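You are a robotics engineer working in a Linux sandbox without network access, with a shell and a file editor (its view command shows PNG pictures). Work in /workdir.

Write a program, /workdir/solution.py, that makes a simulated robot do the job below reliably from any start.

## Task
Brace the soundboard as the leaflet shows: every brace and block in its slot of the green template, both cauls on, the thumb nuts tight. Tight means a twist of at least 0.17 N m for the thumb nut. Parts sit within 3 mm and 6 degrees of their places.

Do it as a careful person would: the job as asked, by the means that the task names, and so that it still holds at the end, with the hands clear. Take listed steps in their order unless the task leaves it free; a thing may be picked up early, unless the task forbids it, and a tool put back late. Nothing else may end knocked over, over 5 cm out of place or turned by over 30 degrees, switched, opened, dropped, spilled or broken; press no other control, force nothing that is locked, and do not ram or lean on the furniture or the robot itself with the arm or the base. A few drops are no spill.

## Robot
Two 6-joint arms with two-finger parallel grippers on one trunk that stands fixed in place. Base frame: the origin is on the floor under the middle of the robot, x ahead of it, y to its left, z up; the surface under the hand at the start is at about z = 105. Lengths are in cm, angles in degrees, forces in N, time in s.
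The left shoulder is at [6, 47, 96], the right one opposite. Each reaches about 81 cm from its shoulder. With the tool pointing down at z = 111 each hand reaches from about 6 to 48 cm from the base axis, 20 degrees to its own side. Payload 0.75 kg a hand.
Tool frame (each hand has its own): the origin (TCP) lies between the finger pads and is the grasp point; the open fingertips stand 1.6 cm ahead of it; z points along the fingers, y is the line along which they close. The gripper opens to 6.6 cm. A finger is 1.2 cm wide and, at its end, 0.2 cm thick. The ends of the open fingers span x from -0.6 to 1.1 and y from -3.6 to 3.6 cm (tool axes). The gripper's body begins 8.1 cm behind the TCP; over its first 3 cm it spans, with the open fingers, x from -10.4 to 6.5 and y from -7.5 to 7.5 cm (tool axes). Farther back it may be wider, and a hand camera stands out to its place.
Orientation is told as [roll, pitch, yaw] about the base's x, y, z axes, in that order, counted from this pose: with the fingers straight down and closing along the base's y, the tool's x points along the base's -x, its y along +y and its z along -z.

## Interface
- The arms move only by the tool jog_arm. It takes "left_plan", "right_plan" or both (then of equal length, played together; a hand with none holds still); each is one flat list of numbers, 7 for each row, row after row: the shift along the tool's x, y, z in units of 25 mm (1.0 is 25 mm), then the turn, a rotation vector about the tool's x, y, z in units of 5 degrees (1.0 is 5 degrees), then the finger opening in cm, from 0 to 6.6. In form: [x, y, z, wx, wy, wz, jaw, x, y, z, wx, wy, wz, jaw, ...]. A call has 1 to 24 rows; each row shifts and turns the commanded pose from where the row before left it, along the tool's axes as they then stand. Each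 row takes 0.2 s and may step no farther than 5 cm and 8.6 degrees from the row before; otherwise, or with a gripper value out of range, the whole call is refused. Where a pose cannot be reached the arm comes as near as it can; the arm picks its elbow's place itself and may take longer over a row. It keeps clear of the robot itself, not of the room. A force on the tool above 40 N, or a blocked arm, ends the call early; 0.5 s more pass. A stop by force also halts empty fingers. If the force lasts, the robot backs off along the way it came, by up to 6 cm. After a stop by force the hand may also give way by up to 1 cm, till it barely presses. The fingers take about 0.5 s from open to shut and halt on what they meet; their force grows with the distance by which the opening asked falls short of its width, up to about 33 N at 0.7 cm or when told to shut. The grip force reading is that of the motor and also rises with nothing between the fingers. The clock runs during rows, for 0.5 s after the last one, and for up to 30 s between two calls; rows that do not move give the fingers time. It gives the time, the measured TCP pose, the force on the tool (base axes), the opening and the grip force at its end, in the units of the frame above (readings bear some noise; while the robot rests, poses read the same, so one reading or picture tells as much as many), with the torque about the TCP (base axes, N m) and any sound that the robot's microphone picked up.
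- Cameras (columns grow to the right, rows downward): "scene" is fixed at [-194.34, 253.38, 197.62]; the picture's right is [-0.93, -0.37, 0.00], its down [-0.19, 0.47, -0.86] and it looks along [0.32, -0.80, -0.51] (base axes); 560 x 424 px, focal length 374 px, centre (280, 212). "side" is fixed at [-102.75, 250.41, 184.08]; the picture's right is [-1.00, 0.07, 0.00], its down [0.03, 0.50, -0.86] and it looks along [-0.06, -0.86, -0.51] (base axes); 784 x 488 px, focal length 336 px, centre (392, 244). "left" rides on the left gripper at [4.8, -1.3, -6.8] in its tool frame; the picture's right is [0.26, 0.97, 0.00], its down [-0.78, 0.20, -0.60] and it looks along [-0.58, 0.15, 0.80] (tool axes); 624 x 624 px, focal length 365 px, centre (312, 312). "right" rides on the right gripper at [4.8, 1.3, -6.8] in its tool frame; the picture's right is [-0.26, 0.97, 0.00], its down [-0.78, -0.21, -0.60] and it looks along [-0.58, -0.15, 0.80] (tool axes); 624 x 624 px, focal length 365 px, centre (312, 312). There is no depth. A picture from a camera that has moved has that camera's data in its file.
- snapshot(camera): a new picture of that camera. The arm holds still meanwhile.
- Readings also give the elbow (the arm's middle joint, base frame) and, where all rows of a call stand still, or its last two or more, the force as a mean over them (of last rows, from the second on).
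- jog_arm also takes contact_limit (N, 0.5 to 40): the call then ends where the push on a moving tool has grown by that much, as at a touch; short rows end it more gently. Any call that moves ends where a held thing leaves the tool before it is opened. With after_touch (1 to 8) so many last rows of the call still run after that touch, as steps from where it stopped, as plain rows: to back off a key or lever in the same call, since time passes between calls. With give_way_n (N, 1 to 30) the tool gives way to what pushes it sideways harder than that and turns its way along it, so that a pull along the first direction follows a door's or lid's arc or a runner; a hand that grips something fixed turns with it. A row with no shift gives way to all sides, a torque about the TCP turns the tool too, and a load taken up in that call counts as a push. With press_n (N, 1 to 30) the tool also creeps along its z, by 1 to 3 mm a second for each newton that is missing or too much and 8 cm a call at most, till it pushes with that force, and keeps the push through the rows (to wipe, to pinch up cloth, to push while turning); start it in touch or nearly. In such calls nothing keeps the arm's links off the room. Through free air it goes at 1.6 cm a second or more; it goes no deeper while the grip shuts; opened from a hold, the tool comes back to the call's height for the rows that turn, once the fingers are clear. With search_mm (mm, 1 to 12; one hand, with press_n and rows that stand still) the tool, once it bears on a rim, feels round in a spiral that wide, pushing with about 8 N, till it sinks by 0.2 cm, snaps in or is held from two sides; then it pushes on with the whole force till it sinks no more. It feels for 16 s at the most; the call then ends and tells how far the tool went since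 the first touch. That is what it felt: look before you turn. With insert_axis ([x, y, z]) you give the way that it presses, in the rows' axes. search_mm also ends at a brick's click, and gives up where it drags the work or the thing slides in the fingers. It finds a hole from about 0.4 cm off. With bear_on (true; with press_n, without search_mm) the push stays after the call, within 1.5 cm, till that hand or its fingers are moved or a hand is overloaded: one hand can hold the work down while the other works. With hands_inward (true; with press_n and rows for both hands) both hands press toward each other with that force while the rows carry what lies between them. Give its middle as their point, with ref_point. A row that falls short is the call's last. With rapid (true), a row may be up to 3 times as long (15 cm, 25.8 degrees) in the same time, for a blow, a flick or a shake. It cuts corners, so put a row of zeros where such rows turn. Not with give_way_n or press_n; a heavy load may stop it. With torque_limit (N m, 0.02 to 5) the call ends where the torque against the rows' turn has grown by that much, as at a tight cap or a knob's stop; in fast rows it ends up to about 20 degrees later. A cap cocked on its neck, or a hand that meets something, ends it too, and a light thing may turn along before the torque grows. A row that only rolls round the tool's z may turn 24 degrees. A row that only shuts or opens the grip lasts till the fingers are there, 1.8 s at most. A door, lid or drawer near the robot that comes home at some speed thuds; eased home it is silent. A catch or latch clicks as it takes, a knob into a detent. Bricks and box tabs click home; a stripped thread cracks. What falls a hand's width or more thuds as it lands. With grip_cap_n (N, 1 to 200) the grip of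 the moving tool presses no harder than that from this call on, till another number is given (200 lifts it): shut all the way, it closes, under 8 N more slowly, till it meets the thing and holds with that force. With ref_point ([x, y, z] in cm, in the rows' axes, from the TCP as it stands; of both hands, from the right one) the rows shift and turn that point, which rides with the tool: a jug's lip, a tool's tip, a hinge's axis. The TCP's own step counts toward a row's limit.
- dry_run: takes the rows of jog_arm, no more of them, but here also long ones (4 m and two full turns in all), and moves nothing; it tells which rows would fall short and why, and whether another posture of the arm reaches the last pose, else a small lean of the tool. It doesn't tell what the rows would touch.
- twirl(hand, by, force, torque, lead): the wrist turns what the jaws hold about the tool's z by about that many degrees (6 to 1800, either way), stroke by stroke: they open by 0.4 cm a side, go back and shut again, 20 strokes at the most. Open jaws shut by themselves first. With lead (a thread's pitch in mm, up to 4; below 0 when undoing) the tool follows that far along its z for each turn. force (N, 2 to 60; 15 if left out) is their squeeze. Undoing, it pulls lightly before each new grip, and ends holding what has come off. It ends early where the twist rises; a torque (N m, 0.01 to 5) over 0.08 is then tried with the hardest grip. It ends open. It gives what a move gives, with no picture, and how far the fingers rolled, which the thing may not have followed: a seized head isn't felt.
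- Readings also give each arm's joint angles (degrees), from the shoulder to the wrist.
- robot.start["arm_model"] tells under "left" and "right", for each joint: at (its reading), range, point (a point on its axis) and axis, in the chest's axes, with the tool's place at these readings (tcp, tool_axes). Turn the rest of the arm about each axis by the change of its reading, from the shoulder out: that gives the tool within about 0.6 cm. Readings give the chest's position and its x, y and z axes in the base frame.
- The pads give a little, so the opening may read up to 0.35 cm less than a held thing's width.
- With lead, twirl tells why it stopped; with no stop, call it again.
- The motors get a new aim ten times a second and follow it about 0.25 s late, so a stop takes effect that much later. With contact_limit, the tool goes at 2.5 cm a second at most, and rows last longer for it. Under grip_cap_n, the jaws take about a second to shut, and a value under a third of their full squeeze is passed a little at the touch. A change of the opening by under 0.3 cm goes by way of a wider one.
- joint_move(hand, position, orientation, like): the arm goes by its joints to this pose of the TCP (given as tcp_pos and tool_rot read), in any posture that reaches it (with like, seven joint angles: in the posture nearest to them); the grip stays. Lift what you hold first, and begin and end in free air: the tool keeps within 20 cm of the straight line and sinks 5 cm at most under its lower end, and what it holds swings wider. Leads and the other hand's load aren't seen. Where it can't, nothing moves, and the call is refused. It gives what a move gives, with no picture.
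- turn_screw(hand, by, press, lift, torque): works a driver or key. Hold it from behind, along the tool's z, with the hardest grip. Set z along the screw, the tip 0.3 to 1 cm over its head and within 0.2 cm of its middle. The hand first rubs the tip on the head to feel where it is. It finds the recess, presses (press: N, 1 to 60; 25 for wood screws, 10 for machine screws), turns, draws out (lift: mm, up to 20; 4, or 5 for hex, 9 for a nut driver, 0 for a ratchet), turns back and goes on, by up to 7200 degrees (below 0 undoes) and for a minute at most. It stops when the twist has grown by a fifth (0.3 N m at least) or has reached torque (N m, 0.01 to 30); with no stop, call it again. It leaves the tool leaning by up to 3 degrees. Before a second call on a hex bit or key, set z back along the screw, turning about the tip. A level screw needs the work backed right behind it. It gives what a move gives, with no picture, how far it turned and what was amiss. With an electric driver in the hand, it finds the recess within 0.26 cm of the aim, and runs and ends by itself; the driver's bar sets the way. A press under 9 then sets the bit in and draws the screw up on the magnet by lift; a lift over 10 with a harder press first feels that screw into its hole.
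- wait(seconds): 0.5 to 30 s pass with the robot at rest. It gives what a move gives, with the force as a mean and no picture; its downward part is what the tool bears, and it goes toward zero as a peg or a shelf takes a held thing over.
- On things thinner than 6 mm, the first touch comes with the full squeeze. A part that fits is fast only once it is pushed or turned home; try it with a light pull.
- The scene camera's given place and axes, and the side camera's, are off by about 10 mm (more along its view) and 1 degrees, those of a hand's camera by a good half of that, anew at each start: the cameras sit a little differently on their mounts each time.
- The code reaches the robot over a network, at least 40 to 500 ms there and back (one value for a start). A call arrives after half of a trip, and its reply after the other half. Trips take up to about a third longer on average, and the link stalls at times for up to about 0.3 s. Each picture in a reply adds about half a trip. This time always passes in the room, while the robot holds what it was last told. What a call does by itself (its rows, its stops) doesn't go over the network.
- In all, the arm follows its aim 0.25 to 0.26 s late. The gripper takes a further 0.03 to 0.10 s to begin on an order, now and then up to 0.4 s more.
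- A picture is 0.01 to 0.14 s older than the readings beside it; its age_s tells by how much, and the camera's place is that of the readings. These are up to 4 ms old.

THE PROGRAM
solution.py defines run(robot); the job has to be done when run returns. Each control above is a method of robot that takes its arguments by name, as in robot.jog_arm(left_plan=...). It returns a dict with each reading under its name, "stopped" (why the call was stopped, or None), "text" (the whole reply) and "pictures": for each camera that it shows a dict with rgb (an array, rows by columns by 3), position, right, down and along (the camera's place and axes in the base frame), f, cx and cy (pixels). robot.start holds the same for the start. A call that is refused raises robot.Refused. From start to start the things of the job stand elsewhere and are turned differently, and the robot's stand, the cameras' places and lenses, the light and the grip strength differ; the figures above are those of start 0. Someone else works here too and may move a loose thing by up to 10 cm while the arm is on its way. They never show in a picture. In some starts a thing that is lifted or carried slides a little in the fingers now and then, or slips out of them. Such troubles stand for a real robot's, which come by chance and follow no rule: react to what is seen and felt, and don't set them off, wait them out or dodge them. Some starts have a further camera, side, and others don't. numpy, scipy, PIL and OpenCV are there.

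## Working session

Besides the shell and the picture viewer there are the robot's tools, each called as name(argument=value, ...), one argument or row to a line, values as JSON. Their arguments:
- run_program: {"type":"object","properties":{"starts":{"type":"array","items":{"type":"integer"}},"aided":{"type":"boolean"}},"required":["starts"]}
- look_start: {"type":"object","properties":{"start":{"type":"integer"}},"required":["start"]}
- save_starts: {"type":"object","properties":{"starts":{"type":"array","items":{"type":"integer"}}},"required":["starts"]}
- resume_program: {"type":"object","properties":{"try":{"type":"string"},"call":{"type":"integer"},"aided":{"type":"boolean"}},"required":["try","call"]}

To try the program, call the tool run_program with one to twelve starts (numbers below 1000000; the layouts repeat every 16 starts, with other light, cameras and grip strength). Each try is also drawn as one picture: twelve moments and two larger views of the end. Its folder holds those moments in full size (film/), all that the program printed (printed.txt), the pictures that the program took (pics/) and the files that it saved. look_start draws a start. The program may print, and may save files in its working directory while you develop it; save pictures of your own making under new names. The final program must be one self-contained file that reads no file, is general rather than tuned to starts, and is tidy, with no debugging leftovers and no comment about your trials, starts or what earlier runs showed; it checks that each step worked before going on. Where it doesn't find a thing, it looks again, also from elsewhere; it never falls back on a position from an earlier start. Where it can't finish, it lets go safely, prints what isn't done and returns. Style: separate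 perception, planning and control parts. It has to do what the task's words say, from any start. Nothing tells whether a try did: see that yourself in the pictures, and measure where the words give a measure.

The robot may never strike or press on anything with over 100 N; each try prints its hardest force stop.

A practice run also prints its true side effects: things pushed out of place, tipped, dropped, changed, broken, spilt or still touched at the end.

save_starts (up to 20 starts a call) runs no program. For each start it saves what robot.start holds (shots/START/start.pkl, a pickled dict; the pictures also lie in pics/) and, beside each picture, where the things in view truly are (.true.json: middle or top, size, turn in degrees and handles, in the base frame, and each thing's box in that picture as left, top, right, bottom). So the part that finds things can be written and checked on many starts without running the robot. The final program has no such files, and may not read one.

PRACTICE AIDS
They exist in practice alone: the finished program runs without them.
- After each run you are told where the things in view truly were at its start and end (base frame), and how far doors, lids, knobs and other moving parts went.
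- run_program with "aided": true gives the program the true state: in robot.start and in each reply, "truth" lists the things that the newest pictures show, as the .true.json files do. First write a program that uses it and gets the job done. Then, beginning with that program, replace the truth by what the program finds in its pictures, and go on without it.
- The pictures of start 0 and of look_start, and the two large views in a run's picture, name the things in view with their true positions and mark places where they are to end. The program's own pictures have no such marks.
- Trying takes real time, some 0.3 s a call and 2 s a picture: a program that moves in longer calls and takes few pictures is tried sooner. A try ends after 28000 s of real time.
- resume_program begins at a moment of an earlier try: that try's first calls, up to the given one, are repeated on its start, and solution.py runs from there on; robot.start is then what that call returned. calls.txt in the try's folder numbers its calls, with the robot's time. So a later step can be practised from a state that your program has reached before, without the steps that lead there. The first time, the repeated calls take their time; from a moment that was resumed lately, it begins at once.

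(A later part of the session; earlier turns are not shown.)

```bash
cd /workdir; python3 -c "
import json,pickle
for s in range(16):
    d=pickle.load(open(f'shots/{s}/start.pkl','rb'))
    t=json.load(open(f'shots/{s}/pics/000_scene.true.json'))
    print('START',s,d['left_tcp_pos'],d['right_tcp_pos'],d['chest position'],list(d['pictures']), d['pictures']['left']['f'], d['pictures']['right']['f'], d['left_finger_gap'])
    for x in t['things']:
        print('   ',x['name'],x['centre'],x['size'],x['yaw'],x['tilt'],x['foot_top_z'], {k:v for k,v in x.items() if k not in ('name','centre','size','yaw','tilt','foot_top_z','box')})
"
```

```text
START 0 [37.6, 25.85, 104.75] [37.07, -65.91, 108.45] [-0.02, -0.02, 96.0] ['scene', 'right', 'left', 'side'] 364.9 364.9 6.64
    lower cross brace [47.8, 35.2, 80.8] [27.5, 0.9, 1.6] -3.0 0 [80.0, 81.6] {}
    upper cross brace [48.3, 38.6, 80.8] [25.5, 0.9, 1.6] -1.0 0 [80.0, 81.6] {}
    long tone bar [45.5, 61.2, 80.6] [15.0, 0.8, 1.3] -46.0 0 [80.0, 81.3] {}
    short tone bar [50.5, 47.2, 80.6] [12.0, 0.8, 1.3] -120.0 0 [80.0, 81.3] {}
    shoulder bar [70.7, 51.8, 80.8] [18.5, 0.9, 1.6] -65.0 0 [80.0, 81.6] {}
    finger brace [33.4, 32.3, 80.6] [6.2, 0.8, 1.3] 0.0 0 [80.0, 81.3] {}
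    short brace [37.1, 55.8, 80.6] [4.2, 0.8, 1.3] -110.0 0 [80.0, 81.3] {}
    finger brace [41.9, 46.2, 80.6] [6.2, 0.8, 1.3] -20.0 0 [80.0, 81.3] {}
    short brace [51.3, 31.6, 80.6] [4.2, 0.8, 1.3] -9.0 0 [80.0, 81.3] {}
    neck block [56.5, -46.7, 83.0] [3.0, 5.5, 6.0] -179.0 0 [80.0, 86.0] {}
    tail block [40.1, -46.1, 83.2] [1.8, 5.0, 6.5] -122.0 0 [80.0, 86.5] {}
    walnut caul [51.1, -19.4, 80.7] [31.0, 2.2, 1.4] 4.0 0 [80.0, 81.4] {}
    walnut caul [47.9, -28.0, 80.7] [31.0, 2.2, 1.4] 1.0 0 [80.0, 81.4] {}
    thumb nut [49.3, -41.4, 80.7] [2.5, 2.5, 1.4] -39.0 0 [80.0, 81.4] {}
    bracing board [50.0, 7.0, 83.3] [45.0, 33.6, 6.5] -90.0 0 [80.0, 86.5] {}
START 1 [27.84, 75.59, 108.74] [41.22, -57.3, 106.49] [-0.0, -0.02, 95.98] ['scene', 'right', 'left', 'side'] 364.9 364.9 6.61
    lower cross brace [45.7, 27.1, 80.8] [27.5, 0.9, 1.6] 87.0 0 [80.0, 81.6] {}
    upper cross brace [73.7, 35.7, 80.8] [25.5, 0.9, 1.6] -6.0 0 [80.0, 81.6] {}
    long tone bar [79.4, 56.4, 80.6] [15.0, 0.8, 1.3] -169.0 0 [80.0, 81.3] {}
    shoulder bar [56.6, 45.1, 80.8] [18.5, 0.9, 1.6] 10.0 0 [80.0, 81.6] {}
    finger brace [64.1, 59.3, 80.6] [6.2, 0.8, 1.3] -122.0 0 [80.0, 81.3] {}
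    short brace [57.6, 59.5, 80.6] [4.2, 0.8, 1.3] 64.0 0 [80.0, 81.3] {}
    short brace [50.5, -46.9, 80.6] [4.2, 0.8, 1.3] -62.0 0 [80.0, 81.3] {}
    neck block [62.5, -43.0, 83.0] [3.0, 5.5, 6.0] 109.0 0 [80.0, 86.0] {}
    tail block [52.7, -34.9, 83.2] [1.8, 5.0, 6.5] -85.0 0 [80.0, 86.5] {}
    walnut caul [65.6, -19.4, 80.7] [31.0, 2.2, 1.4] 0.0 0 [80.0, 81.4] {}
    walnut caul [64.1, -24.8, 80.7] [31.0, 2.2, 1.4] 4.0 0 [80.0, 81.4] {}
    thumb nut [75.7, -41.5, 80.7] [2.5, 2.5, 1.4] 153.0 0 [80.0, 81.4] {}
    thumb nut [61.3, -36.7, 80.7] [2.5, 2.5, 1.4] -109.0 0 [80.0, 81.4] {}
    thumb nut [79.4, -31.8, 80.7] [2.5, 2.5, 1.4] -173.0 0 [80.0, 81.4] {}
START 2 [26.72, 11.12, 107.93] [27.36, -9.12, 108.91] [0.02, -0.01, 96.0] ['scene', 'right', 'left', 'side'] 364.9 364.9 6.61
    lower cross brace [57.1, 47.1, 80.8] [27.5, 0.9, 1.6] 159.0 0 [80.0, 81.6] {}
    upper cross brace [49.6, 31.8, 80.8] [25.5, 0.9, 1.6] -1.0 0 [80.0, 81.6] {}
    long tone bar [32.3, 38.4, 80.6] [15.0, 0.8, 1.3] 99.0 0 [80.0, 81.3] {}
    short tone bar [41.9, 36.5, 80.6] [12.0, 0.8, 1.3] -164.0 0 [80.0, 81.3] {}
    shoulder bar [55.9, 23.2, 80.8] [18.5, 0.9, 1.6] 6.0 0 [80.0, 81.6] {}
    finger brace [72.2, 30.0, 80.6] [6.2, 0.8, 1.3] -135.0 0 [80.0, 81.3] {}
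    short brace [72.3, 25.3, 80.6] [4.2, 0.8, 1.3] -173.0 0 [80.0, 81.3] {}
    short brace [67.6, -46.7, 80.6] [4.2, 0.8, 1.3] 23.0 0 [80.0, 81.3] {}
    finger brace [39.2, 43.9, 80.6] [6.2, 0.8, 1.3] -157.0 0 [80.0, 81.3] {}
    short brace [35.4, 26.1, 80.6] [4.2, 0.8, 1.3] -43.0 0 [80.0, 81.3] {}
    neck block [46.2, -58.3, 83.0] [3.0, 5.5, 6.0] 116.0 0 [80.0, 86.0] {}
    tail block [51.6, -46.3, 83.2] [1.8, 5.0, 6.5] 83.0 0 [80.0, 86.5] {}
    walnut caul [48.8, -31.1, 80.7] [31.0, 2.2, 1.4] -2.0 0 [80.0, 81.4] {}
    walnut caul [47.9, -36.3, 80.7] [31.0, 2.2, 1.4] 3.0 0 [80.0, 81.4] {}
    thumb nut [56.5, -41.3, 80.7] [2.5, 2.5, 1.4] 70.0 0 [80.0, 81.4] {}
    thumb nut [65.2, -42.5, 80.7] [2.5, 2.5, 1.4] 97.0 0 [80.0, 81.4] {}
START 3 [32.54, 13.78, 101.72] [32.35, -14.09, 103.79] [-0.01, 0.0, 96.0] ['scene', 'right', 'left', 'side'] 364.9 364.9 6.6
    lower cross brace [48.0, 20.3, 80.8] [27.5, 0.9, 1.6] -3.0 0 [80.0, 81.6] {}
    upper cross brace [47.4, 24.8, 80.8] [25.5, 0.9, 1.6] -1.0 0 [80.0, 81.6] {}
    long tone bar [62.3, 39.7, 80.6] [15.0, 0.8, 1.3] 174.0 0 [80.0, 81.3] {}
    short tone bar [72.4, 29.3, 80.6] [12.0, 0.8, 1.3] -57.0 0 [80.0, 81.3] {}
    shoulder bar [48.7, 40.1, 80.8] [18.5, 0.9, 1.6] -90.0 0 [80.0, 81.6] {}
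    finger brace [41.6, 29.9, 80.6] [6.2, 0.8, 1.3] -161.0 0 [80.0, 81.3] {}
    short brace [40.5, 37.7, 80.6] [4.2, 0.8, 1.3] -155.0 0 [80.0, 81.3] {}
    finger brace [33.6, 40.9, 80.6] [6.2, 0.8, 1.3] -36.0 0 [80.0, 81.3] {}
    short brace [31.4, 20.6, 80.6] [4.2, 0.8, 1.3] 88.0 0 [80.0, 81.3] {}
    short brace [72.1, -36.7, 80.6] [4.2, 0.8, 1.3] -44.0 0 [80.0, 81.3] {}
    neck block [32.5, -47.1, 83.0] [3.0, 5.5, 6.0] 73.0 0 [80.0, 86.0] {}
    tail block [65.4, -49.1, 83.2] [1.8, 5.0, 6.5] 148.0 0 [80.0, 86.5] {}
    walnut caul [51.3, -36.5, 80.7] [31.0, 2.2, 1.4] 2.0 0 [80.0, 81.4] {}
    walnut caul [49.5, -40.8, 80.7] [31.0, 2.2, 1.4] 0.0 0 [80.0, 81.4] {}
    thumb nut [54.3, -47.0, 80.7] [2.5, 2.5, 1.4] -35.0 0 [80.0, 81.4] {}
    bracing board [50.0, -8.0, 83.3] [45.0, 33.6, 6.5] -90.0 0 [80.0, 86.5] {}
START 4 [33.74, 24.78, 109.55] [34.39, -7.67, 101.61] [-0.01, -0.01, 96.02] ['scene', 'right', 'left', 'side'] 364.9 364.9 6.61
    lower cross brace [48.2, 33.2, 80.8] [27.5, 0.9, 1.6] 1.0 0 [80.0, 81.6] {}
    upper cross brace [52.3, 38.0, 80.8] [25.5, 0.9, 1.6] 5.0 0 [80.0, 81.6] {}
    long tone bar [35.1, 52.2, 80.6] [15.0, 0.8, 1.3] -85.0 0 [80.0, 81.3] {}
    short tone bar [46.8, 57.6, 80.6] [12.0, 0.8, 1.3] 102.0 0 [80.0, 81.3] {}
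    shoulder bar [43.5, 42.5, 80.8] [18.5, 0.9, 1.6] 0.0 0 [80.0, 81.6] {}
    finger brace [78.9, 38.5, 80.6] [6.2, 0.8, 1.3] -30.0 0 [80.0, 81.3] {}
    short brace [63.0, -32.4, 80.6] [4.2, 0.8, 1.3] 13.0 0 [80.0, 81.3] {}
    finger brace [41.3, 47.8, 80.6] [6.2, 0.8, 1.3] -115.0 0 [80.0, 81.3] {}
    short brace [76.0, 53.3, 80.6] [4.2, 0.8, 1.3] -94.0 0 [80.0, 81.3] {}
    neck block [43.3, -51.0, 83.0] [3.0, 5.5, 6.0] 82.0 0 [80.0, 86.0] {}
    tail block [77.8, -19.6, 83.2] [1.8, 5.0, 6.5] 11.0 0 [80.0, 86.5] {}
    walnut caul [49.3, -19.5, 80.7] [31.0, 2.2, 1.4] 3.0 0 [80.0, 81.4] {}
    walnut caul [52.8, -26.4, 80.7] [31.0, 2.2, 1.4] -4.0 0 [80.0, 81.4] {}
    thumb nut [61.5, -45.9, 80.7] [2.5, 2.5, 1.4] 86.0 0 [80.0, 81.4] {}
    thumb nut [37.8, -36.8, 80.7] [2.5, 2.5, 1.4] 78.0 0 [80.0, 81.4] {}
    thumb nut [49.2, -44.9, 80.7] [2.5, 2.5, 1.4] 126.0 0 [80.0, 81.4] {}
START 5 [28.32, 21.27, 112.15] [34.73, -6.06, 101.61] [-0.01, -0.01, 96.01] ['scene', 'right', 'left', 'side'] 364.9 364.9 6.59
    lower cross brace [49.3, 36.2, 80.8] [27.5, 0.9, 1.6] 1.0 0 [80.0, 81.6] {}
    upper cross brace [52.8, 32.6, 80.8] [25.5, 0.9, 1.6] 0.0 0 [80.0, 81.6] {}
    long tone bar [52.5, 50.0, 80.6] [15.0, 0.8, 1.3] 170.0 0 [80.0, 81.3] {}
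    short tone bar [65.5, 42.9, 80.6] [12.0, 0.8, 1.3] 93.0 0 [80.0, 81.3] {}
    shoulder bar [45.7, 42.2, 80.8] [18.5, 0.9, 1.6] 3.0 0 [80.0, 81.6] {}
    short brace [38.5, 49.2, 80.6] [4.2, 0.8, 1.3] -89.0 0 [80.0, 81.3] {}
    finger brace [34.4, 52.4, 80.6] [6.2, 0.8, 1.3] -120.0 0 [80.0, 81.3] {}
    short brace [60.4, 44.1, 80.6] [4.2, 0.8, 1.3] -68.0 0 [80.0, 81.3] {}
    neck block [33.8, -44.9, 83.0] [3.0, 5.5, 6.0] 83.0 0 [80.0, 86.0] {}
    tail block [55.2, -37.3, 83.2] [1.8, 5.0, 6.5] 65.0 0 [80.0, 86.5] {}
    walnut caul [54.6, -20.6, 80.7] [31.0, 2.2, 1.4] -1.0 0 [80.0, 81.4] {}
    walnut caul [60.0, -27.0, 80.7] [31.0, 2.2, 1.4] -2.0 0 [80.0, 81.4] {}
    thumb nut [67.2, -32.0, 80.7] [2.5, 2.5, 1.4] 168.0 0 [80.0, 81.4] {}
    thumb nut [31.0, -22.4, 80.7] [2.5, 2.5, 1.4] 121.0 0 [80.0, 81.4] {}
    bracing board [50.0, 7.0, 83.3] [45.0, 33.6, 6.5] -90.0 0 [80.0, 86.5] {}
START 6 [27.48, 22.34, 114.07] [33.78, -10.11, 101.68] [0.01, 0.01, 96.0] ['scene', 'right', 'left', 'side'] 364.9 364.9 6.59
    lower cross brace [65.9, 34.1, 80.8] [27.5, 0.9, 1.6] 172.0 0 [80.0, 81.6] {}
    upper cross brace [53.3, 39.4, 80.8] [25.5, 0.9, 1.6] -1.0 0 [80.0, 81.6] {}
    long tone bar [53.8, 51.3, 80.6] [15.0, 0.8, 1.3] -14.0 0 [80.0, 81.3] {}
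    short tone bar [78.7, 44.9, 80.6] [12.0, 0.8, 1.3] -123.0 0 [80.0, 81.3] {}
    shoulder bar [48.4, 43.5, 80.8] [18.5, 0.9, 1.6] 3.0 0 [80.0, 81.6] {}
    short brace [69.9, 54.5, 80.6] [4.2, 0.8, 1.3] -135.0 0 [80.0, 81.3] {}
    finger brace [47.2, 58.6, 80.6] [6.2, 0.8, 1.3] 146.0 0 [80.0, 81.3] {}
    short brace [37.6, 55.3, 80.6] [4.2, 0.8, 1.3] -40.0 0 [80.0, 81.3] {}
    neck block [38.1, -39.2, 83.0] [3.0, 5.5, 6.0] 155.0 0 [80.0, 86.0] {}
    tail block [73.7, -48.1, 83.2] [1.8, 5.0, 6.5] -161.0 0 [80.0, 86.5] {}
    walnut caul [54.2, -19.2, 80.7] [31.0, 2.2, 1.4] -2.0 0 [80.0, 81.4] {}
    walnut caul [55.2, -24.3, 80.7] [31.0, 2.2, 1.4] 1.0 0 [80.0, 81.4] {}
    thumb nut [37.5, -28.6, 80.7] [2.5, 2.5, 1.4] -177.0 0 [80.0, 81.4] {}
    thumb nut [64.6, -30.0, 80.7] [2.5, 2.5, 1.4] -146.0 0 [80.0, 81.4] {}
    thumb nut [76.7, -31.3, 80.7] [2.5, 2.5, 1.4] -132.0 0 [80.0, 81.4] {}
    bracing board [55.0, 7.0, 83.3] [45.0, 33.6, 6.5] -90.0 0 [80.0, 86.5] {}
START 7 [30.26, 18.34, 107.98] [36.1, -67.47, 108.47] [-0.01, -0.01, 95.99] ['scene', 'right', 'left', 'side'] 364.9 364.9 6.63
    lower cross brace [55.6, 28.8, 80.8] [27.5, 0.9, 1.6] 1.0 0 [80.0, 81.6] {}
    upper cross brace [72.3, 49.9, 80.8] [25.5, 0.9, 1.6] -14.0 0 [80.0, 81.6] {}
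    long tone bar [46.0, 46.0, 80.6] [15.0, 0.8, 1.3] 54.0 0 [80.0, 81.3] {}
    short tone bar [44.4, 34.0, 80.6] [12.0, 0.8, 1.3] -6.0 0 [80.0, 81.3] {}
    shoulder bar [48.5, 37.5, 80.8] [18.5, 0.9, 1.6] 0.0 0 [80.0, 81.6] {}
    finger brace [75.5, 41.5, 80.6] [6.2, 0.8, 1.3] 174.0 0 [80.0, 81.3] {}
    short brace [65.4, 33.1, 80.6] [4.2, 0.8, 1.3] 22.0 0 [80.0, 81.3] {}
    finger brace [57.2, 57.1, 80.6] [6.2, 0.8, 1.3] -2.0 0 [80.0, 81.3] {}
    short brace [42.2, 56.2, 80.6] [4.2, 0.8, 1.3] 23.0 0 [80.0, 81.3] {}
    neck block [73.6, -27.2, 83.0] [3.0, 5.5, 6.0] -148.0 0 [80.0, 86.0] {}
    tail block [35.6, -32.2, 83.2] [1.8, 5.0, 6.5] 166.0 0 [80.0, 86.5] {}
    walnut caul [52.2, -24.3, 80.7] [31.0, 2.2, 1.4] -1.0 0 [80.0, 81.4] {}
    walnut caul [54.4, -35.4, 80.7] [31.0, 2.2, 1.4] 3.0 0 [80.0, 81.4] {}
    thumb nut [46.2, -43.0, 80.7] [2.5, 2.5, 1.4] -21.0 0 [80.0, 81.4] {}
    thumb nut [58.3, -46.0, 80.7] [2.5, 2.5, 1.4] 100.0 0 [80.0, 81.4] {}
    thumb nut [54.1, -55.3, 80.7] [2.5, 2.5, 1.4] -4.0 0 [80.0, 81.4] {}
START 8 [30.4, 18.01, 109.75] [34.78, -5.64, 101.58] [0.01, 0.01, 96.0] ['scene', 'right', 'left', 'side'] 364.9 364.9 6.61
    lower cross brace [53.7, 33.2, 80.8] [27.5, 0.9, 1.6] 6.0 0 [80.0, 81.6] {}
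    upper cross brace [66.5, 57.6, 80.8] [25.5, 0.9, 1.6] 166.0 0 [80.0, 81.6] {}
    long tone bar [38.5, 60.5, 80.6] [15.0, 0.8, 1.3] 44.0 0 [80.0, 81.3] {}
    short tone bar [50.1, 49.0, 80.6] [12.0, 0.8, 1.3] -11.0 0 [80.0, 81.3] {}
    shoulder bar [46.0, 44.7, 80.8] [18.5, 0.9, 1.6] -3.0 0 [80.0, 81.6] {}
    finger brace [33.6, 47.6, 80.6] [6.2, 0.8, 1.3] -74.0 0 [80.0, 81.3] {}
    short brace [63.8, 42.4, 80.6] [4.2, 0.8, 1.3] -61.0 0 [80.0, 81.3] {}
    finger brace [52.4, 41.2, 80.6] [6.2, 0.8, 1.3] -2.0 0 [80.0, 81.3] {}
    short brace [75.0, 37.5, 80.6] [4.2, 0.8, 1.3] -84.0 0 [80.0, 81.3] {}
    short brace [77.6, -34.8, 80.6] [4.2, 0.8, 1.3] 161.0 0 [80.0, 81.3] {}
    neck block [51.2, -35.2, 83.0] [3.0, 5.5, 6.0] -99.0 0 [80.0, 86.0] {}
    tail block [35.4, -30.4, 83.2] [1.8, 5.0, 6.5] 50.0 0 [80.0, 86.5] {}
    walnut caul [50.0, -18.6, 80.7] [31.0, 2.2, 1.4] -1.0 0 [80.0, 81.4] {}
    walnut caul [61.3, -26.0, 80.7] [31.0, 2.2, 1.4] 10.0 0 [80.0, 81.4] {}
    thumb nut [30.5, -19.7, 80.7] [2.5, 2.5, 1.4] 75.0 0 [80.0, 81.4] {}
    thumb nut [44.3, -40.4, 80.7] [2.5, 2.5, 1.4] 40.0 0 [80.0, 81.4] {}
START 9 [32.47, 26.37, 107.79] [28.23, -5.7, 104.76] [0.02, 0.0, 96.01] ['scene', 'right', 'left', 'side'] 364.9 364.9 6.61
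    lower cross brace [48.7, 34.0, 80.8] [27.5, 0.9, 1.6] 0.0 0 [80.0, 81.6] {}
    upper cross brace [56.0, 58.1, 80.8] [25.5, 0.9, 1.6] -28.0 0 [80.0, 81.6] {}
    long tone bar [40.1, 46.1, 80.6] [15.0, 0.8, 1.3] -1.0 0 [80.0, 81.3] {}
    short tone bar [41.0, 57.0, 80.6] [12.0, 0.8, 1.3] -90.0 0 [80.0, 81.3] {}
    shoulder bar [46.9, 41.9, 80.8] [18.5, 0.9, 1.6] -8.0 0 [80.0, 81.6] {}
    finger brace [64.1, 38.4, 80.6] [6.2, 0.8, 1.3] 163.0 0 [80.0, 81.3] {}
    short brace [64.5, 47.8, 80.6] [4.2, 0.8, 1.3] -78.0 0 [80.0, 81.3] {}
    short brace [39.8, -41.8, 80.6] [4.2, 0.8, 1.3] -13.0 0 [80.0, 81.3] {}
    finger brace [34.1, 51.0, 80.6] [6.2, 0.8, 1.3] -162.0 0 [80.0, 81.3] {}
    short brace [70.3, 45.1, 80.6] [4.2, 0.8, 1.3] 58.0 0 [80.0, 81.3] {}
    neck block [40.0, -35.5, 83.0] [3.0, 5.5, 6.0] -94.0 0 [80.0, 86.0] {}
    tail block [56.7, -34.2, 83.2] [1.8, 5.0, 6.5] 152.0 0 [80.0, 86.5] {}
    walnut caul [48.2, -20.3, 80.7] [31.0, 2.2, 1.4] -3.0 0 [80.0, 81.4] {}
    walnut caul [44.6, -26.5, 80.7] [31.0, 2.2, 1.4] 5.0 0 [80.0, 81.4] {}
    thumb nut [71.5, -43.5, 80.7] [2.5, 2.5, 1.4] 65.0 0 [80.0, 81.4] {}
    thumb nut [48.2, -34.0, 80.7] [2.5, 2.5, 1.4] -108.0 0 [80.0, 81.4] {}
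START 10 [31.86, 15.36, 104.87] [27.27, -9.43, 106.21] [-0.0, -0.01, 95.98] ['scene', 'right', 'left', 'side'] 364.9 364.9 6.6
    lower cross brace [49.5, 27.6, 80.8] [27.5, 0.9, 1.6] -3.0 0 [80.0, 81.6] {}
    upper cross brace [51.9, 34.1, 80.8] [25.5, 0.9, 1.6] 2.0 0 [80.0, 81.6] {}
    long tone bar [47.9, 44.5, 80.6] [15.0, 0.8, 1.3] -3.0 0 [80.0, 81.3] {}
    short tone bar [71.8, 43.8, 80.6] [12.0, 0.8, 1.3] 95.0 0 [80.0, 81.3] {}
    shoulder bar [43.6, 37.6, 80.8] [18.5, 0.9, 1.6] -1.0 0 [80.0, 81.6] {}
    finger brace [65.7, 45.2, 80.6] [6.2, 0.8, 1.3] 40.0 0 [80.0, 81.3] {}
    short brace [30.7, 29.3, 80.6] [4.2, 0.8, 1.3] 54.0 0 [80.0, 81.3] {}
    short brace [50.2, -40.2, 80.6] [4.2, 0.8, 1.3] -176.0 0 [80.0, 81.3] {}
    finger brace [34.1, 45.2, 80.6] [6.2, 0.8, 1.3] 1.0 0 [80.0, 81.3] {}
    short brace [66.4, 28.8, 80.6] [4.2, 0.8, 1.3] -108.0 0 [80.0, 81.3] {}
    short brace [73.6, -30.0, 80.6] [4.2, 0.8, 1.3] 80.0 0 [80.0, 81.3] {}
    neck block [41.5, -41.8, 83.0] [3.0, 5.5, 6.0] -122.0 0 [80.0, 86.0] {}
    tail block [62.5, -43.3, 83.2] [1.8, 5.0, 6.5] -138.0 0 [80.0, 86.5] {}
    walnut caul [50.0, -23.4, 80.7] [31.0, 2.2, 1.4] -1.0 0 [80.0, 81.4] {}
    walnut caul [51.1, -31.4, 80.7] [31.0, 2.2, 1.4] -2.0 0 [80.0, 81.4] {}
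    thumb nut [31.6, -24.4, 80.7] [2.5, 2.5, 1.4] -90.0 0 [80.0, 81.4] {}
START 11 [27.82, 7.77, 106.77] [31.28, -16.42, 108.98] [-0.01, -0.01, 96.0] ['scene', 'right', 'left', 'side'] 364.9 364.9 6.59
    lower cross brace [50.1, 24.6, 80.8] [27.5, 0.9, 1.6] 0.0 0 [80.0, 81.6] {}
    upper cross brace [46.4, 51.4, 80.8] [25.5, 0.9, 1.6] 18.0 0 [80.0, 81.6] {}
    long tone bar [41.2, 35.9, 80.6] [15.0, 0.8, 1.3] 3.0 0 [80.0, 81.3] {}
    short tone bar [63.5, 34.2, 80.6] [12.0, 0.8, 1.3] 75.0 0 [80.0, 81.3] {}
    shoulder bar [41.1, 31.0, 80.8] [18.5, 0.9, 1.6] -11.0 0 [80.0, 81.6] {}
    finger brace [70.1, 22.1, 80.6] [6.2, 0.8, 1.3] 176.0 0 [80.0, 81.3] {}
    short brace [54.1, 29.0, 80.6] [4.2, 0.8, 1.3] -30.0 0 [80.0, 81.3] {}
    finger brace [40.6, 42.2, 80.6] [6.2, 0.8, 1.3] -99.0 0 [80.0, 81.3] {}
    neck block [37.8, -45.6, 83.0] [3.0, 5.5, 6.0] -18.0 0 [80.0, 86.0] {}
    tail block [36.9, -56.6, 83.2] [1.8, 5.0, 6.5] -23.0 0 [80.0, 86.5] {}
    walnut caul [53.1, -29.6, 80.7] [31.0, 2.2, 1.4] -1.0 0 [80.0, 81.4] {}
    walnut caul [48.0, -34.7, 80.7] [31.0, 2.2, 1.4] 0.0 0 [80.0, 81.4] {}
    thumb nut [49.4, -59.7, 80.7] [2.5, 2.5, 1.4] -110.0 0 [80.0, 81.4] {}
    thumb nut [31.8, -43.5, 80.7] [2.5, 2.5, 1.4] -151.0 0 [80.0, 81.4] {}
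    bracing board [50.0, -3.0, 83.3] [45.0, 33.6, 6.5] -90.0 0 [80.0, 86.5] {}
START 12 [33.17, 12.08, 101.69] [32.47, -13.79, 105.11] [-0.0, 0.01, 95.99] ['scene', 'right', 'left', 'side'] 364.9 364.9 6.59
    lower cross brace [53.4, 25.0, 80.8] [27.5, 0.9, 1.6] 4.0 0 [80.0, 81.6] {}
    upper cross brace [52.5, 30.4, 80.8] [25.5, 0.9, 1.6] -3.0 0 [80.0, 81.6] {}
    long tone bar [48.9, 49.6, 80.6] [15.0, 0.8, 1.3] -108.0 0 [80.0, 81.3] {}
    shoulder bar [46.9, 34.8, 80.8] [18.5, 0.9, 1.6] -179.0 0 [80.0, 81.6] {}
    finger brace [71.7, 30.7, 80.6] [6.2, 0.8, 1.3] -15.0 0 [80.0, 81.3] {}
    neck block [34.3, -57.1, 83.0] [3.0, 5.5, 6.0] -129.0 0 [80.0, 86.0] {}
    tail block [73.3, -39.5, 83.2] [1.8, 5.0, 6.5] -26.0 0 [80.0, 86.5] {}
    walnut caul [50.3, -29.2, 80.7] [31.0, 2.2, 1.4] 0.0 0 [80.0, 81.4] {}
    walnut caul [47.1, -34.0, 80.7] [31.0, 2.2, 1.4] 3.0 0 [80.0, 81.4] {}
    thumb nut [56.4, -45.1, 80.7] [2.5, 2.5, 1.4] -49.0 0 [80.0, 81.4] {}
    thumb nut [73.0, -29.1, 80.7] [2.5, 2.5, 1.4] -58.0 0 [80.0, 81.4] {}
    bracing board [50.0, -3.0, 83.3] [45.0, 33.6, 6.5] -90.0 0 [80.0, 86.5] {}
START 13 [28.38, 21.16, 113.11] [34.18, -8.48, 103.64] [-0.0, 0.0, 95.99] ['scene', 'right', 'left', 'side'] 364.9 364.9 6.6
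    lower cross brace [50.7, 37.5, 80.8] [27.5, 0.9, 1.6] -4.0 0 [80.0, 81.6] {}
    upper cross brace [65.0, 48.2, 80.8] [25.5, 0.9, 1.6] -173.0 0 [80.0, 81.6] {}
    long tone bar [41.9, 46.4, 80.6] [15.0, 0.8, 1.3] -2.0 0 [80.0, 81.3] {}
    short tone bar [69.3, 56.9, 80.6] [12.0, 0.8, 1.3] -143.0 0 [80.0, 81.3] {}
    shoulder bar [43.0, 42.1, 80.8] [18.5, 0.9, 1.6] 0.0 0 [80.0, 81.6] {}
    finger brace [31.1, 44.0, 80.6] [6.2, 0.8, 1.3] -93.0 0 [80.0, 81.3] {}
    short brace [42.5, 55.6, 80.6] [4.2, 0.8, 1.3] -129.0 0 [80.0, 81.3] {}
    short brace [47.0, -36.0, 80.6] [4.2, 0.8, 1.3] -4.0 0 [80.0, 81.3] {}
    finger brace [71.4, 33.2, 80.6] [6.2, 0.8, 1.3] 157.0 0 [80.0, 81.3] {}
    neck block [38.4, -31.8, 83.0] [3.0, 5.5, 6.0] -85.0 0 [80.0, 86.0] {}
    tail block [68.0, -31.6, 83.2] [1.8, 5.0, 6.5] 109.0 0 [80.0, 86.5] {}
    walnut caul [51.8, -18.9, 80.7] [31.0, 2.2, 1.4] 0.0 0 [80.0, 81.4] {}
    walnut caul [56.6, -25.7, 80.7] [31.0, 2.2, 1.4] -6.0 0 [80.0, 81.4] {}
    thumb nut [38.1, -39.2, 80.7] [2.5, 2.5, 1.4] 88.0 0 [80.0, 81.4] {}
    thumb nut [49.5, -31.8, 80.7] [2.5, 2.5, 1.4] -141.0 0 [80.0, 81.4] {}
    bracing board [50.0, 7.0, 83.3] [45.0, 33.6, 6.5] -90.0 0 [80.0, 86.5] {}
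START 14 [29.61, 19.42, 110.11] [27.68, -8.16, 108.71] [0.02, 0.01, 95.99] ['scene', 'right', 'left', 'side'] 364.9 364.9 6.61
    lower cross brace [48.0, 29.3, 80.8] [27.5, 0.9, 1.6] 5.0 0 [80.0, 81.6] {}
    upper cross brace [49.0, 33.5, 80.8] [25.5, 0.9, 1.6] 0.0 0 [80.0, 81.6] {}
    long tone bar [40.7, 53.7, 80.6] [15.0, 0.8, 1.3] 161.0 0 [80.0, 81.3] {}
    short tone bar [70.8, 36.2, 80.6] [12.0, 0.8, 1.3] 107.0 0 [80.0, 81.3] {}
    shoulder bar [42.0, 38.9, 80.8] [18.5, 0.9, 1.6] 164.0 0 [80.0, 81.6] {}
    finger brace [62.1, 42.0, 80.6] [6.2, 0.8, 1.3] -106.0 0 [80.0, 81.3] {}
    short brace [33.5, 45.8, 80.6] [4.2, 0.8, 1.3] -6.0 0 [80.0, 81.3] {}
    short brace [30.1, -38.9, 80.6] [4.2, 0.8, 1.3] -94.0 0 [80.0, 81.3] {}
    finger brace [71.6, 49.0, 80.6] [6.2, 0.8, 1.3] 156.0 0 [80.0, 81.3] {}
    short brace [57.0, 42.0, 80.6] [4.2, 0.8, 1.3] 96.0 0 [80.0, 81.3] {}
    neck block [64.3, -39.1, 83.0] [3.0, 5.5, 6.0] 12.0 0 [80.0, 86.0] {}
    tail block [38.9, -47.0, 83.2] [1.8, 5.0, 6.5] -173.0 0 [80.0, 86.5] {}
    walnut caul [50.9, -25.8, 80.7] [31.0, 2.2, 1.4] -3.0 0 [80.0, 81.4] {}
    walnut caul [59.0, -32.3, 80.7] [31.0, 2.2, 1.4] -2.0 0 [80.0, 81.4] {}
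    thumb nut [41.8, -38.9, 80.7] [2.5, 2.5, 1.4] 66.0 0 [80.0, 81.4] {}
    thumb nut [58.1, -37.5, 80.7] [2.5, 2.5, 1.4] 162.0 0 [80.0, 81.4] {}
START 15 [32.19, 14.59, 101.76] [27.65, -8.21, 107.53] [0.01, -0.0, 96.0] ['scene', 'right', 'left', 'side'] 364.9 364.9 6.61
    lower cross brace [48.9, 24.5, 80.8] [27.5, 0.9, 1.6] 4.0 0 [80.0, 81.6] {}
    upper cross brace [49.8, 28.1, 80.8] [25.5, 0.9, 1.6] 1.0 0 [80.0, 81.6] {}
    long tone bar [40.5, 36.7, 80.6] [15.0, 0.8, 1.3] -11.0 0 [80.0, 81.3] {}
    short tone bar [62.3, 48.8, 80.6] [12.0, 0.8, 1.3] 158.0 0 [80.0, 81.3] {}
    shoulder bar [45.0, 42.8, 80.8] [18.5, 0.9, 1.6] 1.0 0 [80.0, 81.6] {}
    finger brace [48.6, 54.1, 80.6] [6.2, 0.8, 1.3] 51.0 0 [80.0, 81.3] {}
    short brace [70.4, 25.4, 80.6] [4.2, 0.8, 1.3] 96.0 0 [80.0, 81.3] {}
    finger brace [30.5, 29.5, 80.6] [6.2, 0.8, 1.3] 110.0 0 [80.0, 81.3] {}
    short brace [55.1, 33.0, 80.6] [4.2, 0.8, 1.3] -41.0 0 [80.0, 81.3] {}
    neck block [46.1, -55.2, 83.0] [3.0, 5.5, 6.0] 96.0 0 [80.0, 86.0] {}
    tail block [73.3, -38.5, 83.2] [1.8, 5.0, 6.5] -147.0 0 [80.0, 86.5] {}
    walnut caul [47.6, -30.3, 80.7] [31.0, 2.2, 1.4] 2.0 0 [80.0, 81.4] {}
    walnut caul [51.4, -38.8, 80.7] [31.0, 2.2, 1.4] 9.0 0 [80.0, 81.4] {}
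    thumb nut [35.7, -47.1, 80.7] [2.5, 2.5, 1.4] -165.0 0 [80.0, 81.4] {}
    thumb nut [67.9, -45.4, 80.7] [2.5, 2.5, 1.4] -93.0 0 [80.0, 81.4] {}
    thumb nut [52.0, -52.8, 80.7] [2.5, 2.5, 1.4] 82.0 0 [80.0, 81.4] {}
```

```bash
cd /workdir; mkdir -p tmp; python3 -c "
import cv2, numpy as np
for cam in ['left','right']:
  for part in range(2):
    ims=[cv2.resize(cv2.imread(f'shots/{s}/pics/000_{cam}.png'),(468,468),interpolation=cv2.INTER_AREA) for s in range(part*8,part*8+8)]
    cv2.imwrite(f'tmp/m_{cam}{part}.png',np.vstack([np.hstack(ims[:4]),np.hstack(ims[4:])]))
"
```

```text
(no output)
```

View /workdir/tmp/m_left0.png

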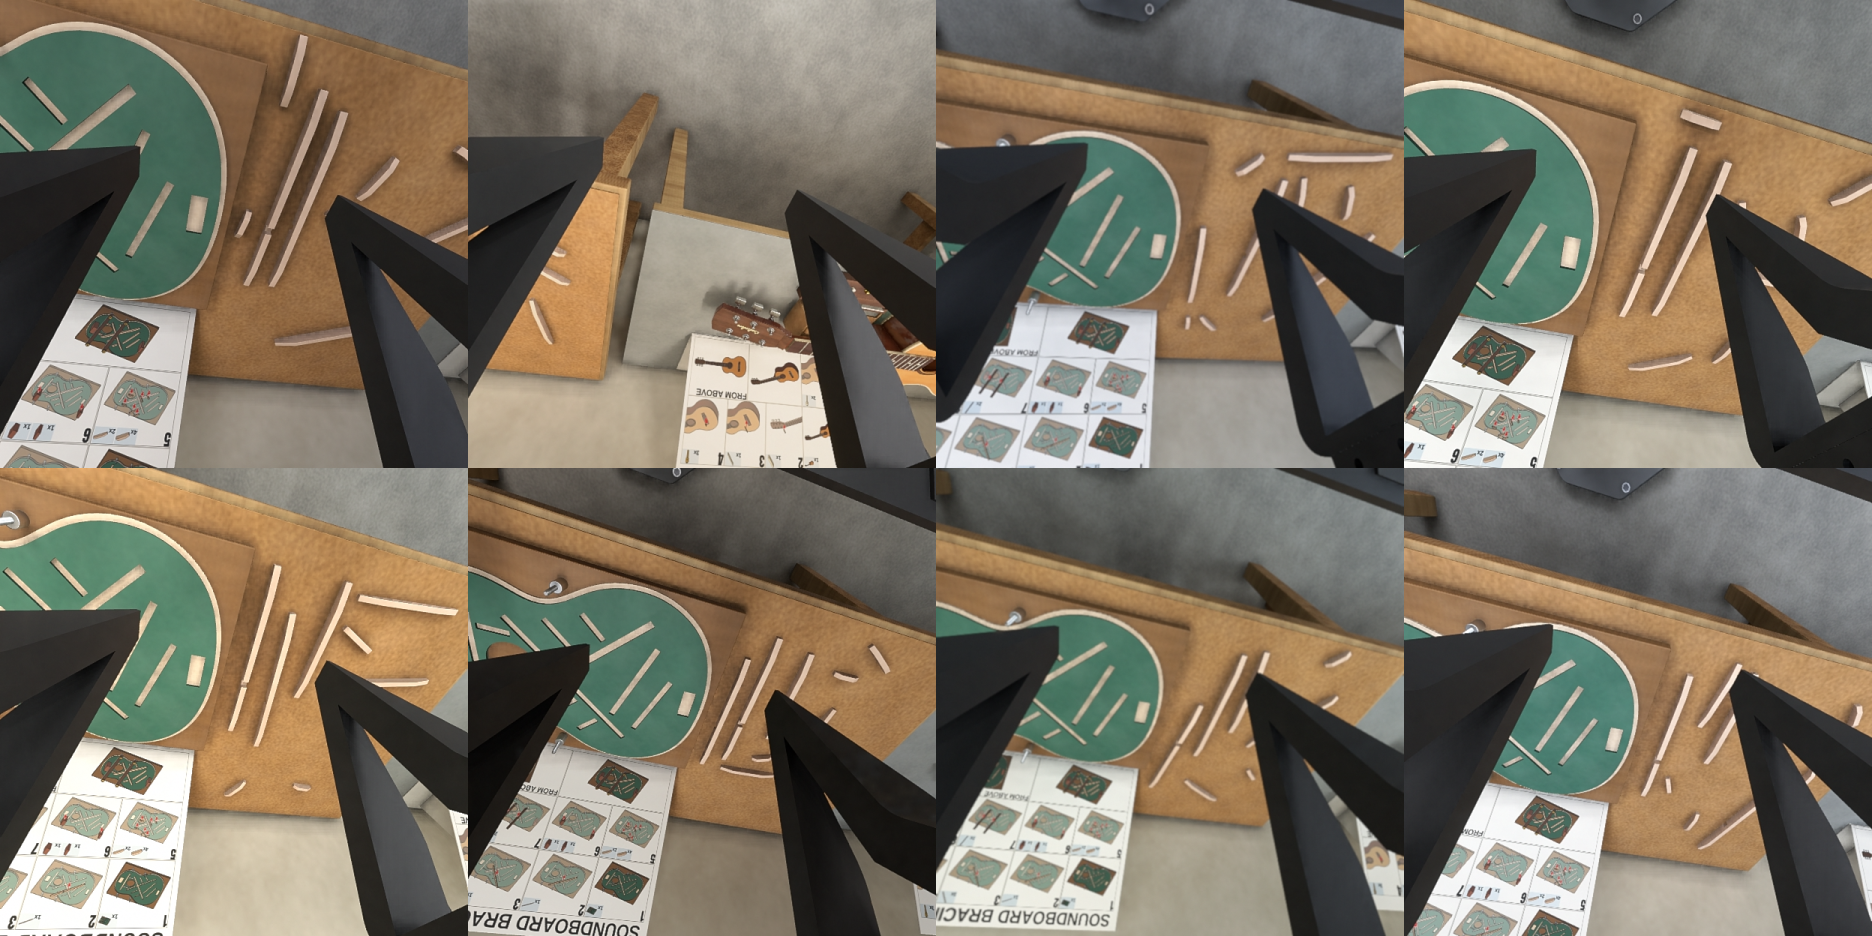

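View /workdir/tmp/m_right0.png

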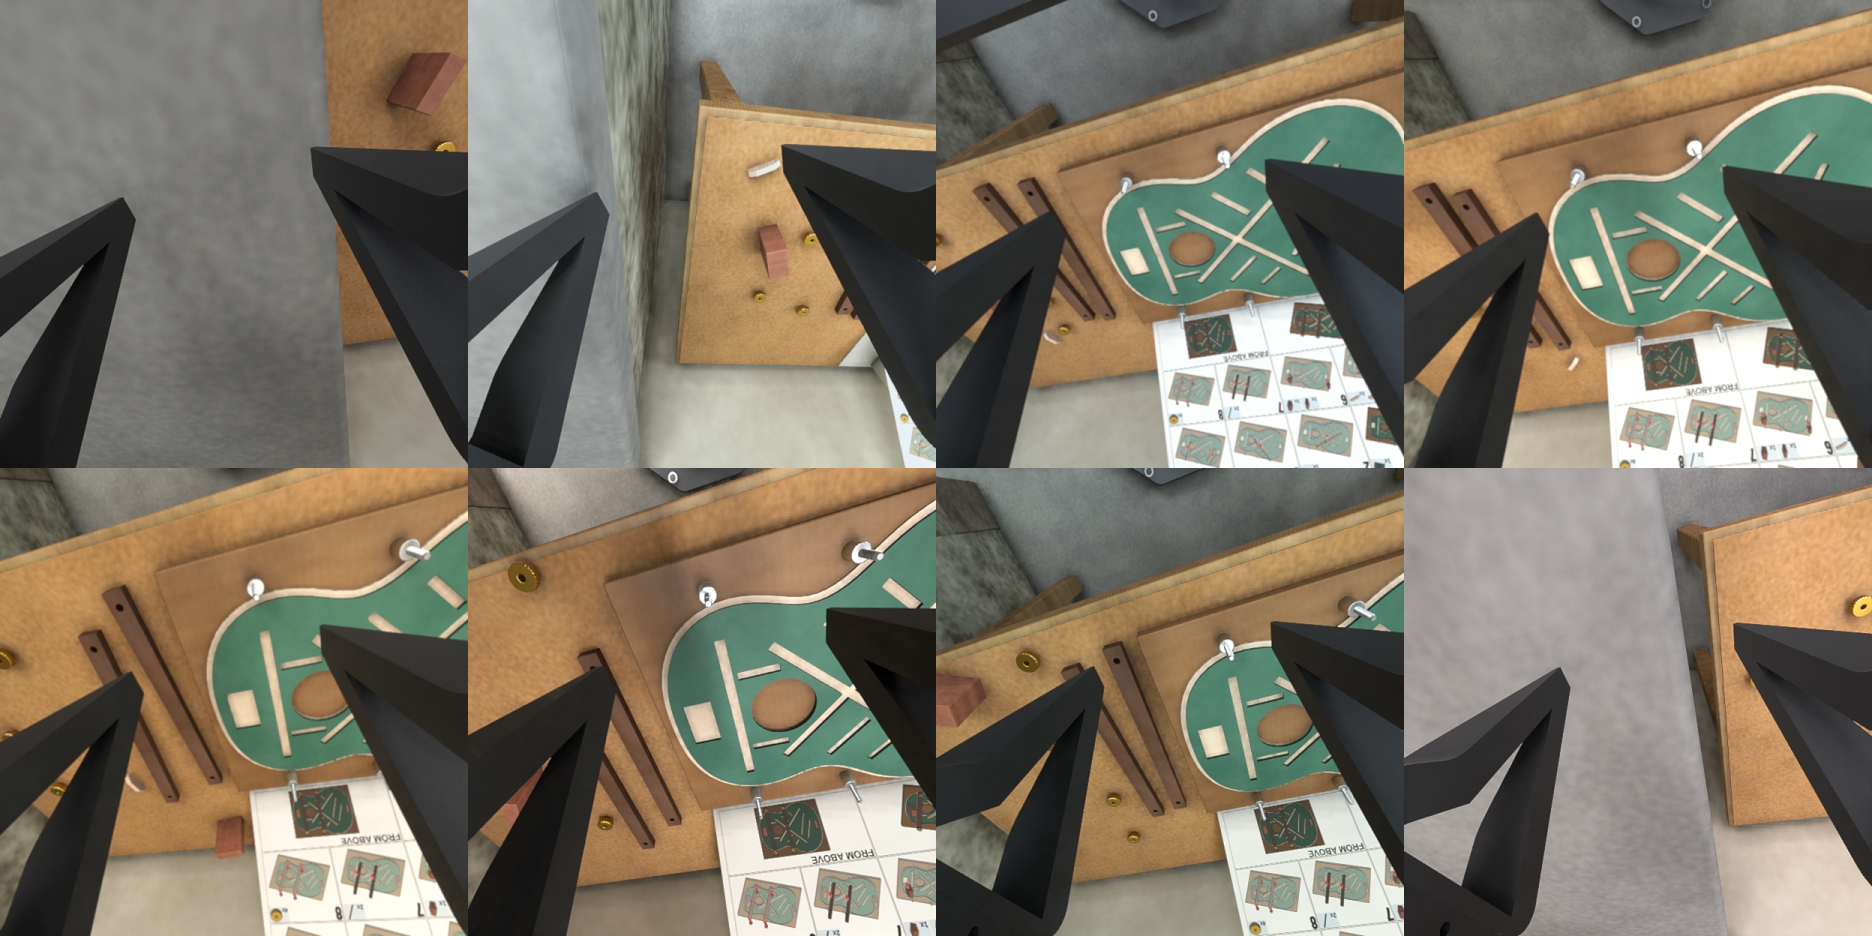

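```bash
cd /workdir; cat > solution.py <<'EOF'
import numpy as np, os, sys, time, pickle
from scipy.spatial.transform import Rotation as Rot
R0=np.diag([-1.,1,-1])
def rpy(r): return Rot.from_euler('xyz',r,degrees=True).as_matrix()@R0
class Arm:
    def __init__(s,robot,side):
        s.r=robot; s.side=side; s.last=robot.start
        s.p=np.array(robot.start[side+'_tcp_pos']); s.R=rpy(robot.start[side+'_tool_rot']); s.jaw=6.6
    def rows(s,p,R,jaw=None,step=2.5,ang=6):
        if jaw is not None: s.jaw=jaw
        rv=Rot.from_matrix(s.R.T@R).as_rotvec(degrees=True)
        n=int(max(1,np.ceil(np.linalg.norm(p-s.p)/step),np.ceil(np.linalg.norm(rv)/ang)))
        d=(p-s.p)/n; out=[]
        for i in range(n):
            out.append(list(s.R.T@d/2.5)+list(rv/n/5)+[s.jaw])
            s.R=s.R@Rot.from_rotvec(rv/n,degrees=True).as_matrix(); s.p=s.p+d
        return out
    def go(s,p,r,jaw=None,**k):
        rows=s.rows(np.array(p,float),rpy(r),jaw)
        while rows:
            a=s.r.jog_arm(**{s.side+'_plan':[float(x) for r_ in rows[:24] for x in r_]},**k); rows=rows[24:]
        print('GO',s.side,p,r,'->',a[s.side+'_tcp_pos'],a[s.side+'_tool_rot'],a[s.side+'_force'],a[s.side+'_joint angles'],a['stopped'],list(a['pictures']),a['clock'])
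        return a
def run(robot):
    print(os.getcwd(),os.listdir('.'),sys.version,os.cpu_count(),[x for x in dir(robot) if x[0]!='_'])
    print(robot.start.keys())
    L=Arm(robot,'left'); R=Arm(robot,'right')
    a=L.go([40,7,108],[0,-25,0]); print(a['text']); print(a.keys())
    b=robot.snapshot(camera='left'); print(b['text']); print(b.keys())
    a=L.go([48,7,108],[0,-35,0],0)
    b=robot.snapshot(camera='left')
    a=L.go([50,-3,104],[0,-35,0],6.6)
    b=robot.snapshot(camera='left')
    a=L.go([50,17,104],[0,-35,0],6.6)
    b=robot.snapshot(camera='left')
    a=L.go([45,7,105],[0,15,0],6.6)
    b=robot.snapshot(camera='left')
    print(robot.dry_run(left_plan=[-10,0,8,0,0,0,6.6])['text'])
    print(robot.wait(seconds=1)['text'])
EOF
```

```text
(no output)
```

run_program(
  starts=[0],
  aided=true,
)

```text
start 0: the program ran to its end; ended at 12 s after 12 calls; force stops 0; side effects: none; picture: runs/002_start0/film.png
truly, at the start (base frame, cm): lower cross brace middle [47.8, 35.2, 80.8], turned -3.0 degrees; upper cross brace middle [48.3, 38.6, 80.8], turned -1.0 degrees; long tone bar middle [45.5, 61.2, 80.6], turned -46.0 degrees; short tone bar middle [50.5, 47.2, 80.6], turned -120.0 degrees; shoulder bar middle [70.7, 51.8, 80.8], turned -65.0 degrees; finger brace middle [33.4, 32.3, 80.6], turned 0.0 degrees; short brace middle [37.1, 55.8, 80.6], turned -110.0 degrees; finger brace middle [41.9, 46.2, 80.6], turned -20.0 degrees; short brace middle [51.3, 31.6, 80.6], turned -9.0 degrees; neck block middle [56.5, -46.7, 83.0], turned -179.0 degrees; tail block middle [40.1, -46.1, 83.2], turned -122.0 degrees; walnut caul middle [51.1, -19.4, 80.7], turned 4.0 degrees; walnut caul middle [47.9, -28.0, 80.7], turned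 1.0 degrees; thumb nut middle [49.3, -41.4, 80.7], turned -39.0 degrees; bracing board middle [50.0, 7.0, 83.3], turned -90.0 degrees
truly, at the end (base frame, cm): lower cross brace middle [47.8, 35.2, 80.8], turned -3.0 degrees; upper cross brace middle [48.3, 38.6, 80.8], turned -1.0 degrees; short tone bar middle [50.5, 47.2, 80.6], turned -120.0 degrees; shoulder bar middle [70.7, 51.8, 80.8], turned -65.0 degrees; finger brace middle [33.4, 32.3, 80.6], turned 0.0 degrees; finger brace middle [41.9, 46.2, 80.6], turned -20.0 degrees; short brace middle [51.3, 31.6, 80.6], turned -9.0 degrees; neck block middle [56.5, -46.7, 83.0], turned -179.0 degrees; tail block middle [40.1, -46.1, 83.2], turned -122.0 degrees; walnut caul middle [51.1, -19.4, 80.7], turned 4.0 degrees; walnut caul middle [47.9, -28.0, 80.7], turned 1.0 degrees; thumb nut middle [49.3, -41.4, 80.7], turned -39.0 degrees; bracing board middle [50.0, 7.0, 83.3], turned -90.0 degrees; leaflet middle [77.9, 7.0, 93.3], turned -90.0 degrees
bow: [15.46, 31.7, 121.1]
right_tcp_pos: [37.06, -65.94, 108.45]
right_tool_rot: [0.5, 1.4, -0.2]
right_force: [2.1, -0.8, -0.2]
right_wrist_torque: [0.07, 0.04, -0.01]
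right_finger_gap: 6.6
right_grasp_force: 0.1
right_joint angles: [-31.2, 2.1, 0.0, 82.9, -0.3, 96.6, -31.1]
right_elbow: [12.08, -50.28, 125.64]
left joints allow a turn about the tool's z of: [230.0, -110.0]
chest position: [-0.02, -0.02, 96.0]
chest axes: [[1.0, 0.0, 0.0], [0.0, 1.0, 0.0], [0.0, 0.0, 1.0]]
dict_keys(['stopped', 'text', 'clock', 'left_tcp_pos', 'left_tool_rot', 'left_force', 'left_wrist_torque', 'left_finger_gap', 'left_grasp_force', 'left_joint angles', 'left_elbow', 'right_tcp_pos', 'right_tool_rot', 'right_force', 'right_wrist_torque', 'right_finger_gap', 'right_grasp_force', 'right_joint angles', 'right_elbow', "left joints allow a turn about the tool's z of", 'chest position', 'chest axes', 'truth', 'pictures'])
taken
dict_keys(['stopped', 'text', 'taken', 'truth', 'pictures'])
GO left [48, 7, 108] [0, -35, 0] -> [47.72, 7.08, 107.9] [0.4, -34.4, -0.2] [-7.4, 9.2, -4.3] [52.7, 31.8, 0.0, 46.5, -27.3, 80.5, 52.1] None [] 3.8
GO left [50, -3, 104] [0, -35, 0] -> [48.7, 2.57, 105.94] [0.8, -34.6, -0.6] [-3.3, 5.0, -0.5] [54.8, 51.0, 0.0, 15.1, -27.9, 92.3, 47.9] None [] 5.0
GO left [50, 17, 104] [0, -35, 0] -> [49.09, 22.53, 105.62] [0.6, -34.3, 0.0] [7.6, -5.9, 2.4] [37.8, 8.6, 0.0, 86.5, -24.3, 59.3, 45.6] None [] 7.5
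GO left [45, 7, 105] [0, 15, 0] -> [45.56, 14.01, 107.24] [-2.4, 3.3, 0.0] [-9.1, 6.3, -11.6] [38.3, 45.0, 0.0, 16.8, 4.5, 119.2, 40.5] None [] 9.7
left hand would fall short: row 1 (row 1: joint 5 at its end (1 is at the shoulder); short by 30.9 cm and 0.0 degrees; no clear posture reaches the last pose from here)
clock: 11.5
left_tcp_pos: [46.22, 13.39, 107.05]
left_tool_rot: [-3.8, 1.7, 0.2]
left_force: [-8.9, 5.6, -15.4]
left_mean force: [-9.78, 6.84, -15.48]
left_wrist_torque: [-3.67, -4.39, 0.45]
left_finger_gap: 6.6
left_grasp_force: 0.1
left_joint angles: [38.3, 45.6, 0.0, 16.0, 4.6, 117.3, 40.6]
left_elbow: [26.03, 31.02, 112.8]
right_tcp_pos: [37.06, -65.92, 108.44]
right_tool_rot: [0.5, 1.5, -0.1]
right_force: [1.0, -0.6, 0.1]
right_mean force: [0.66, -0.45, 0.81]
right_wrist_torque: [0.03, 0.01, 0.02]
right_finger_gap: 6.6
right_grasp_force: 0.0
right_joint angles: [-31.2, 2.0, 0.0, 82.9, -0.4, 96.6, -31.1]
right_elbow: [12.08, -50.28, 125.64]
chest position: [-0.02, -0.02, 96.0]
chest axes: [[1.0, 0.0, 0.0], [0.0, 1.0, 0.0], [0.0, 0.0, 1.0]]
```

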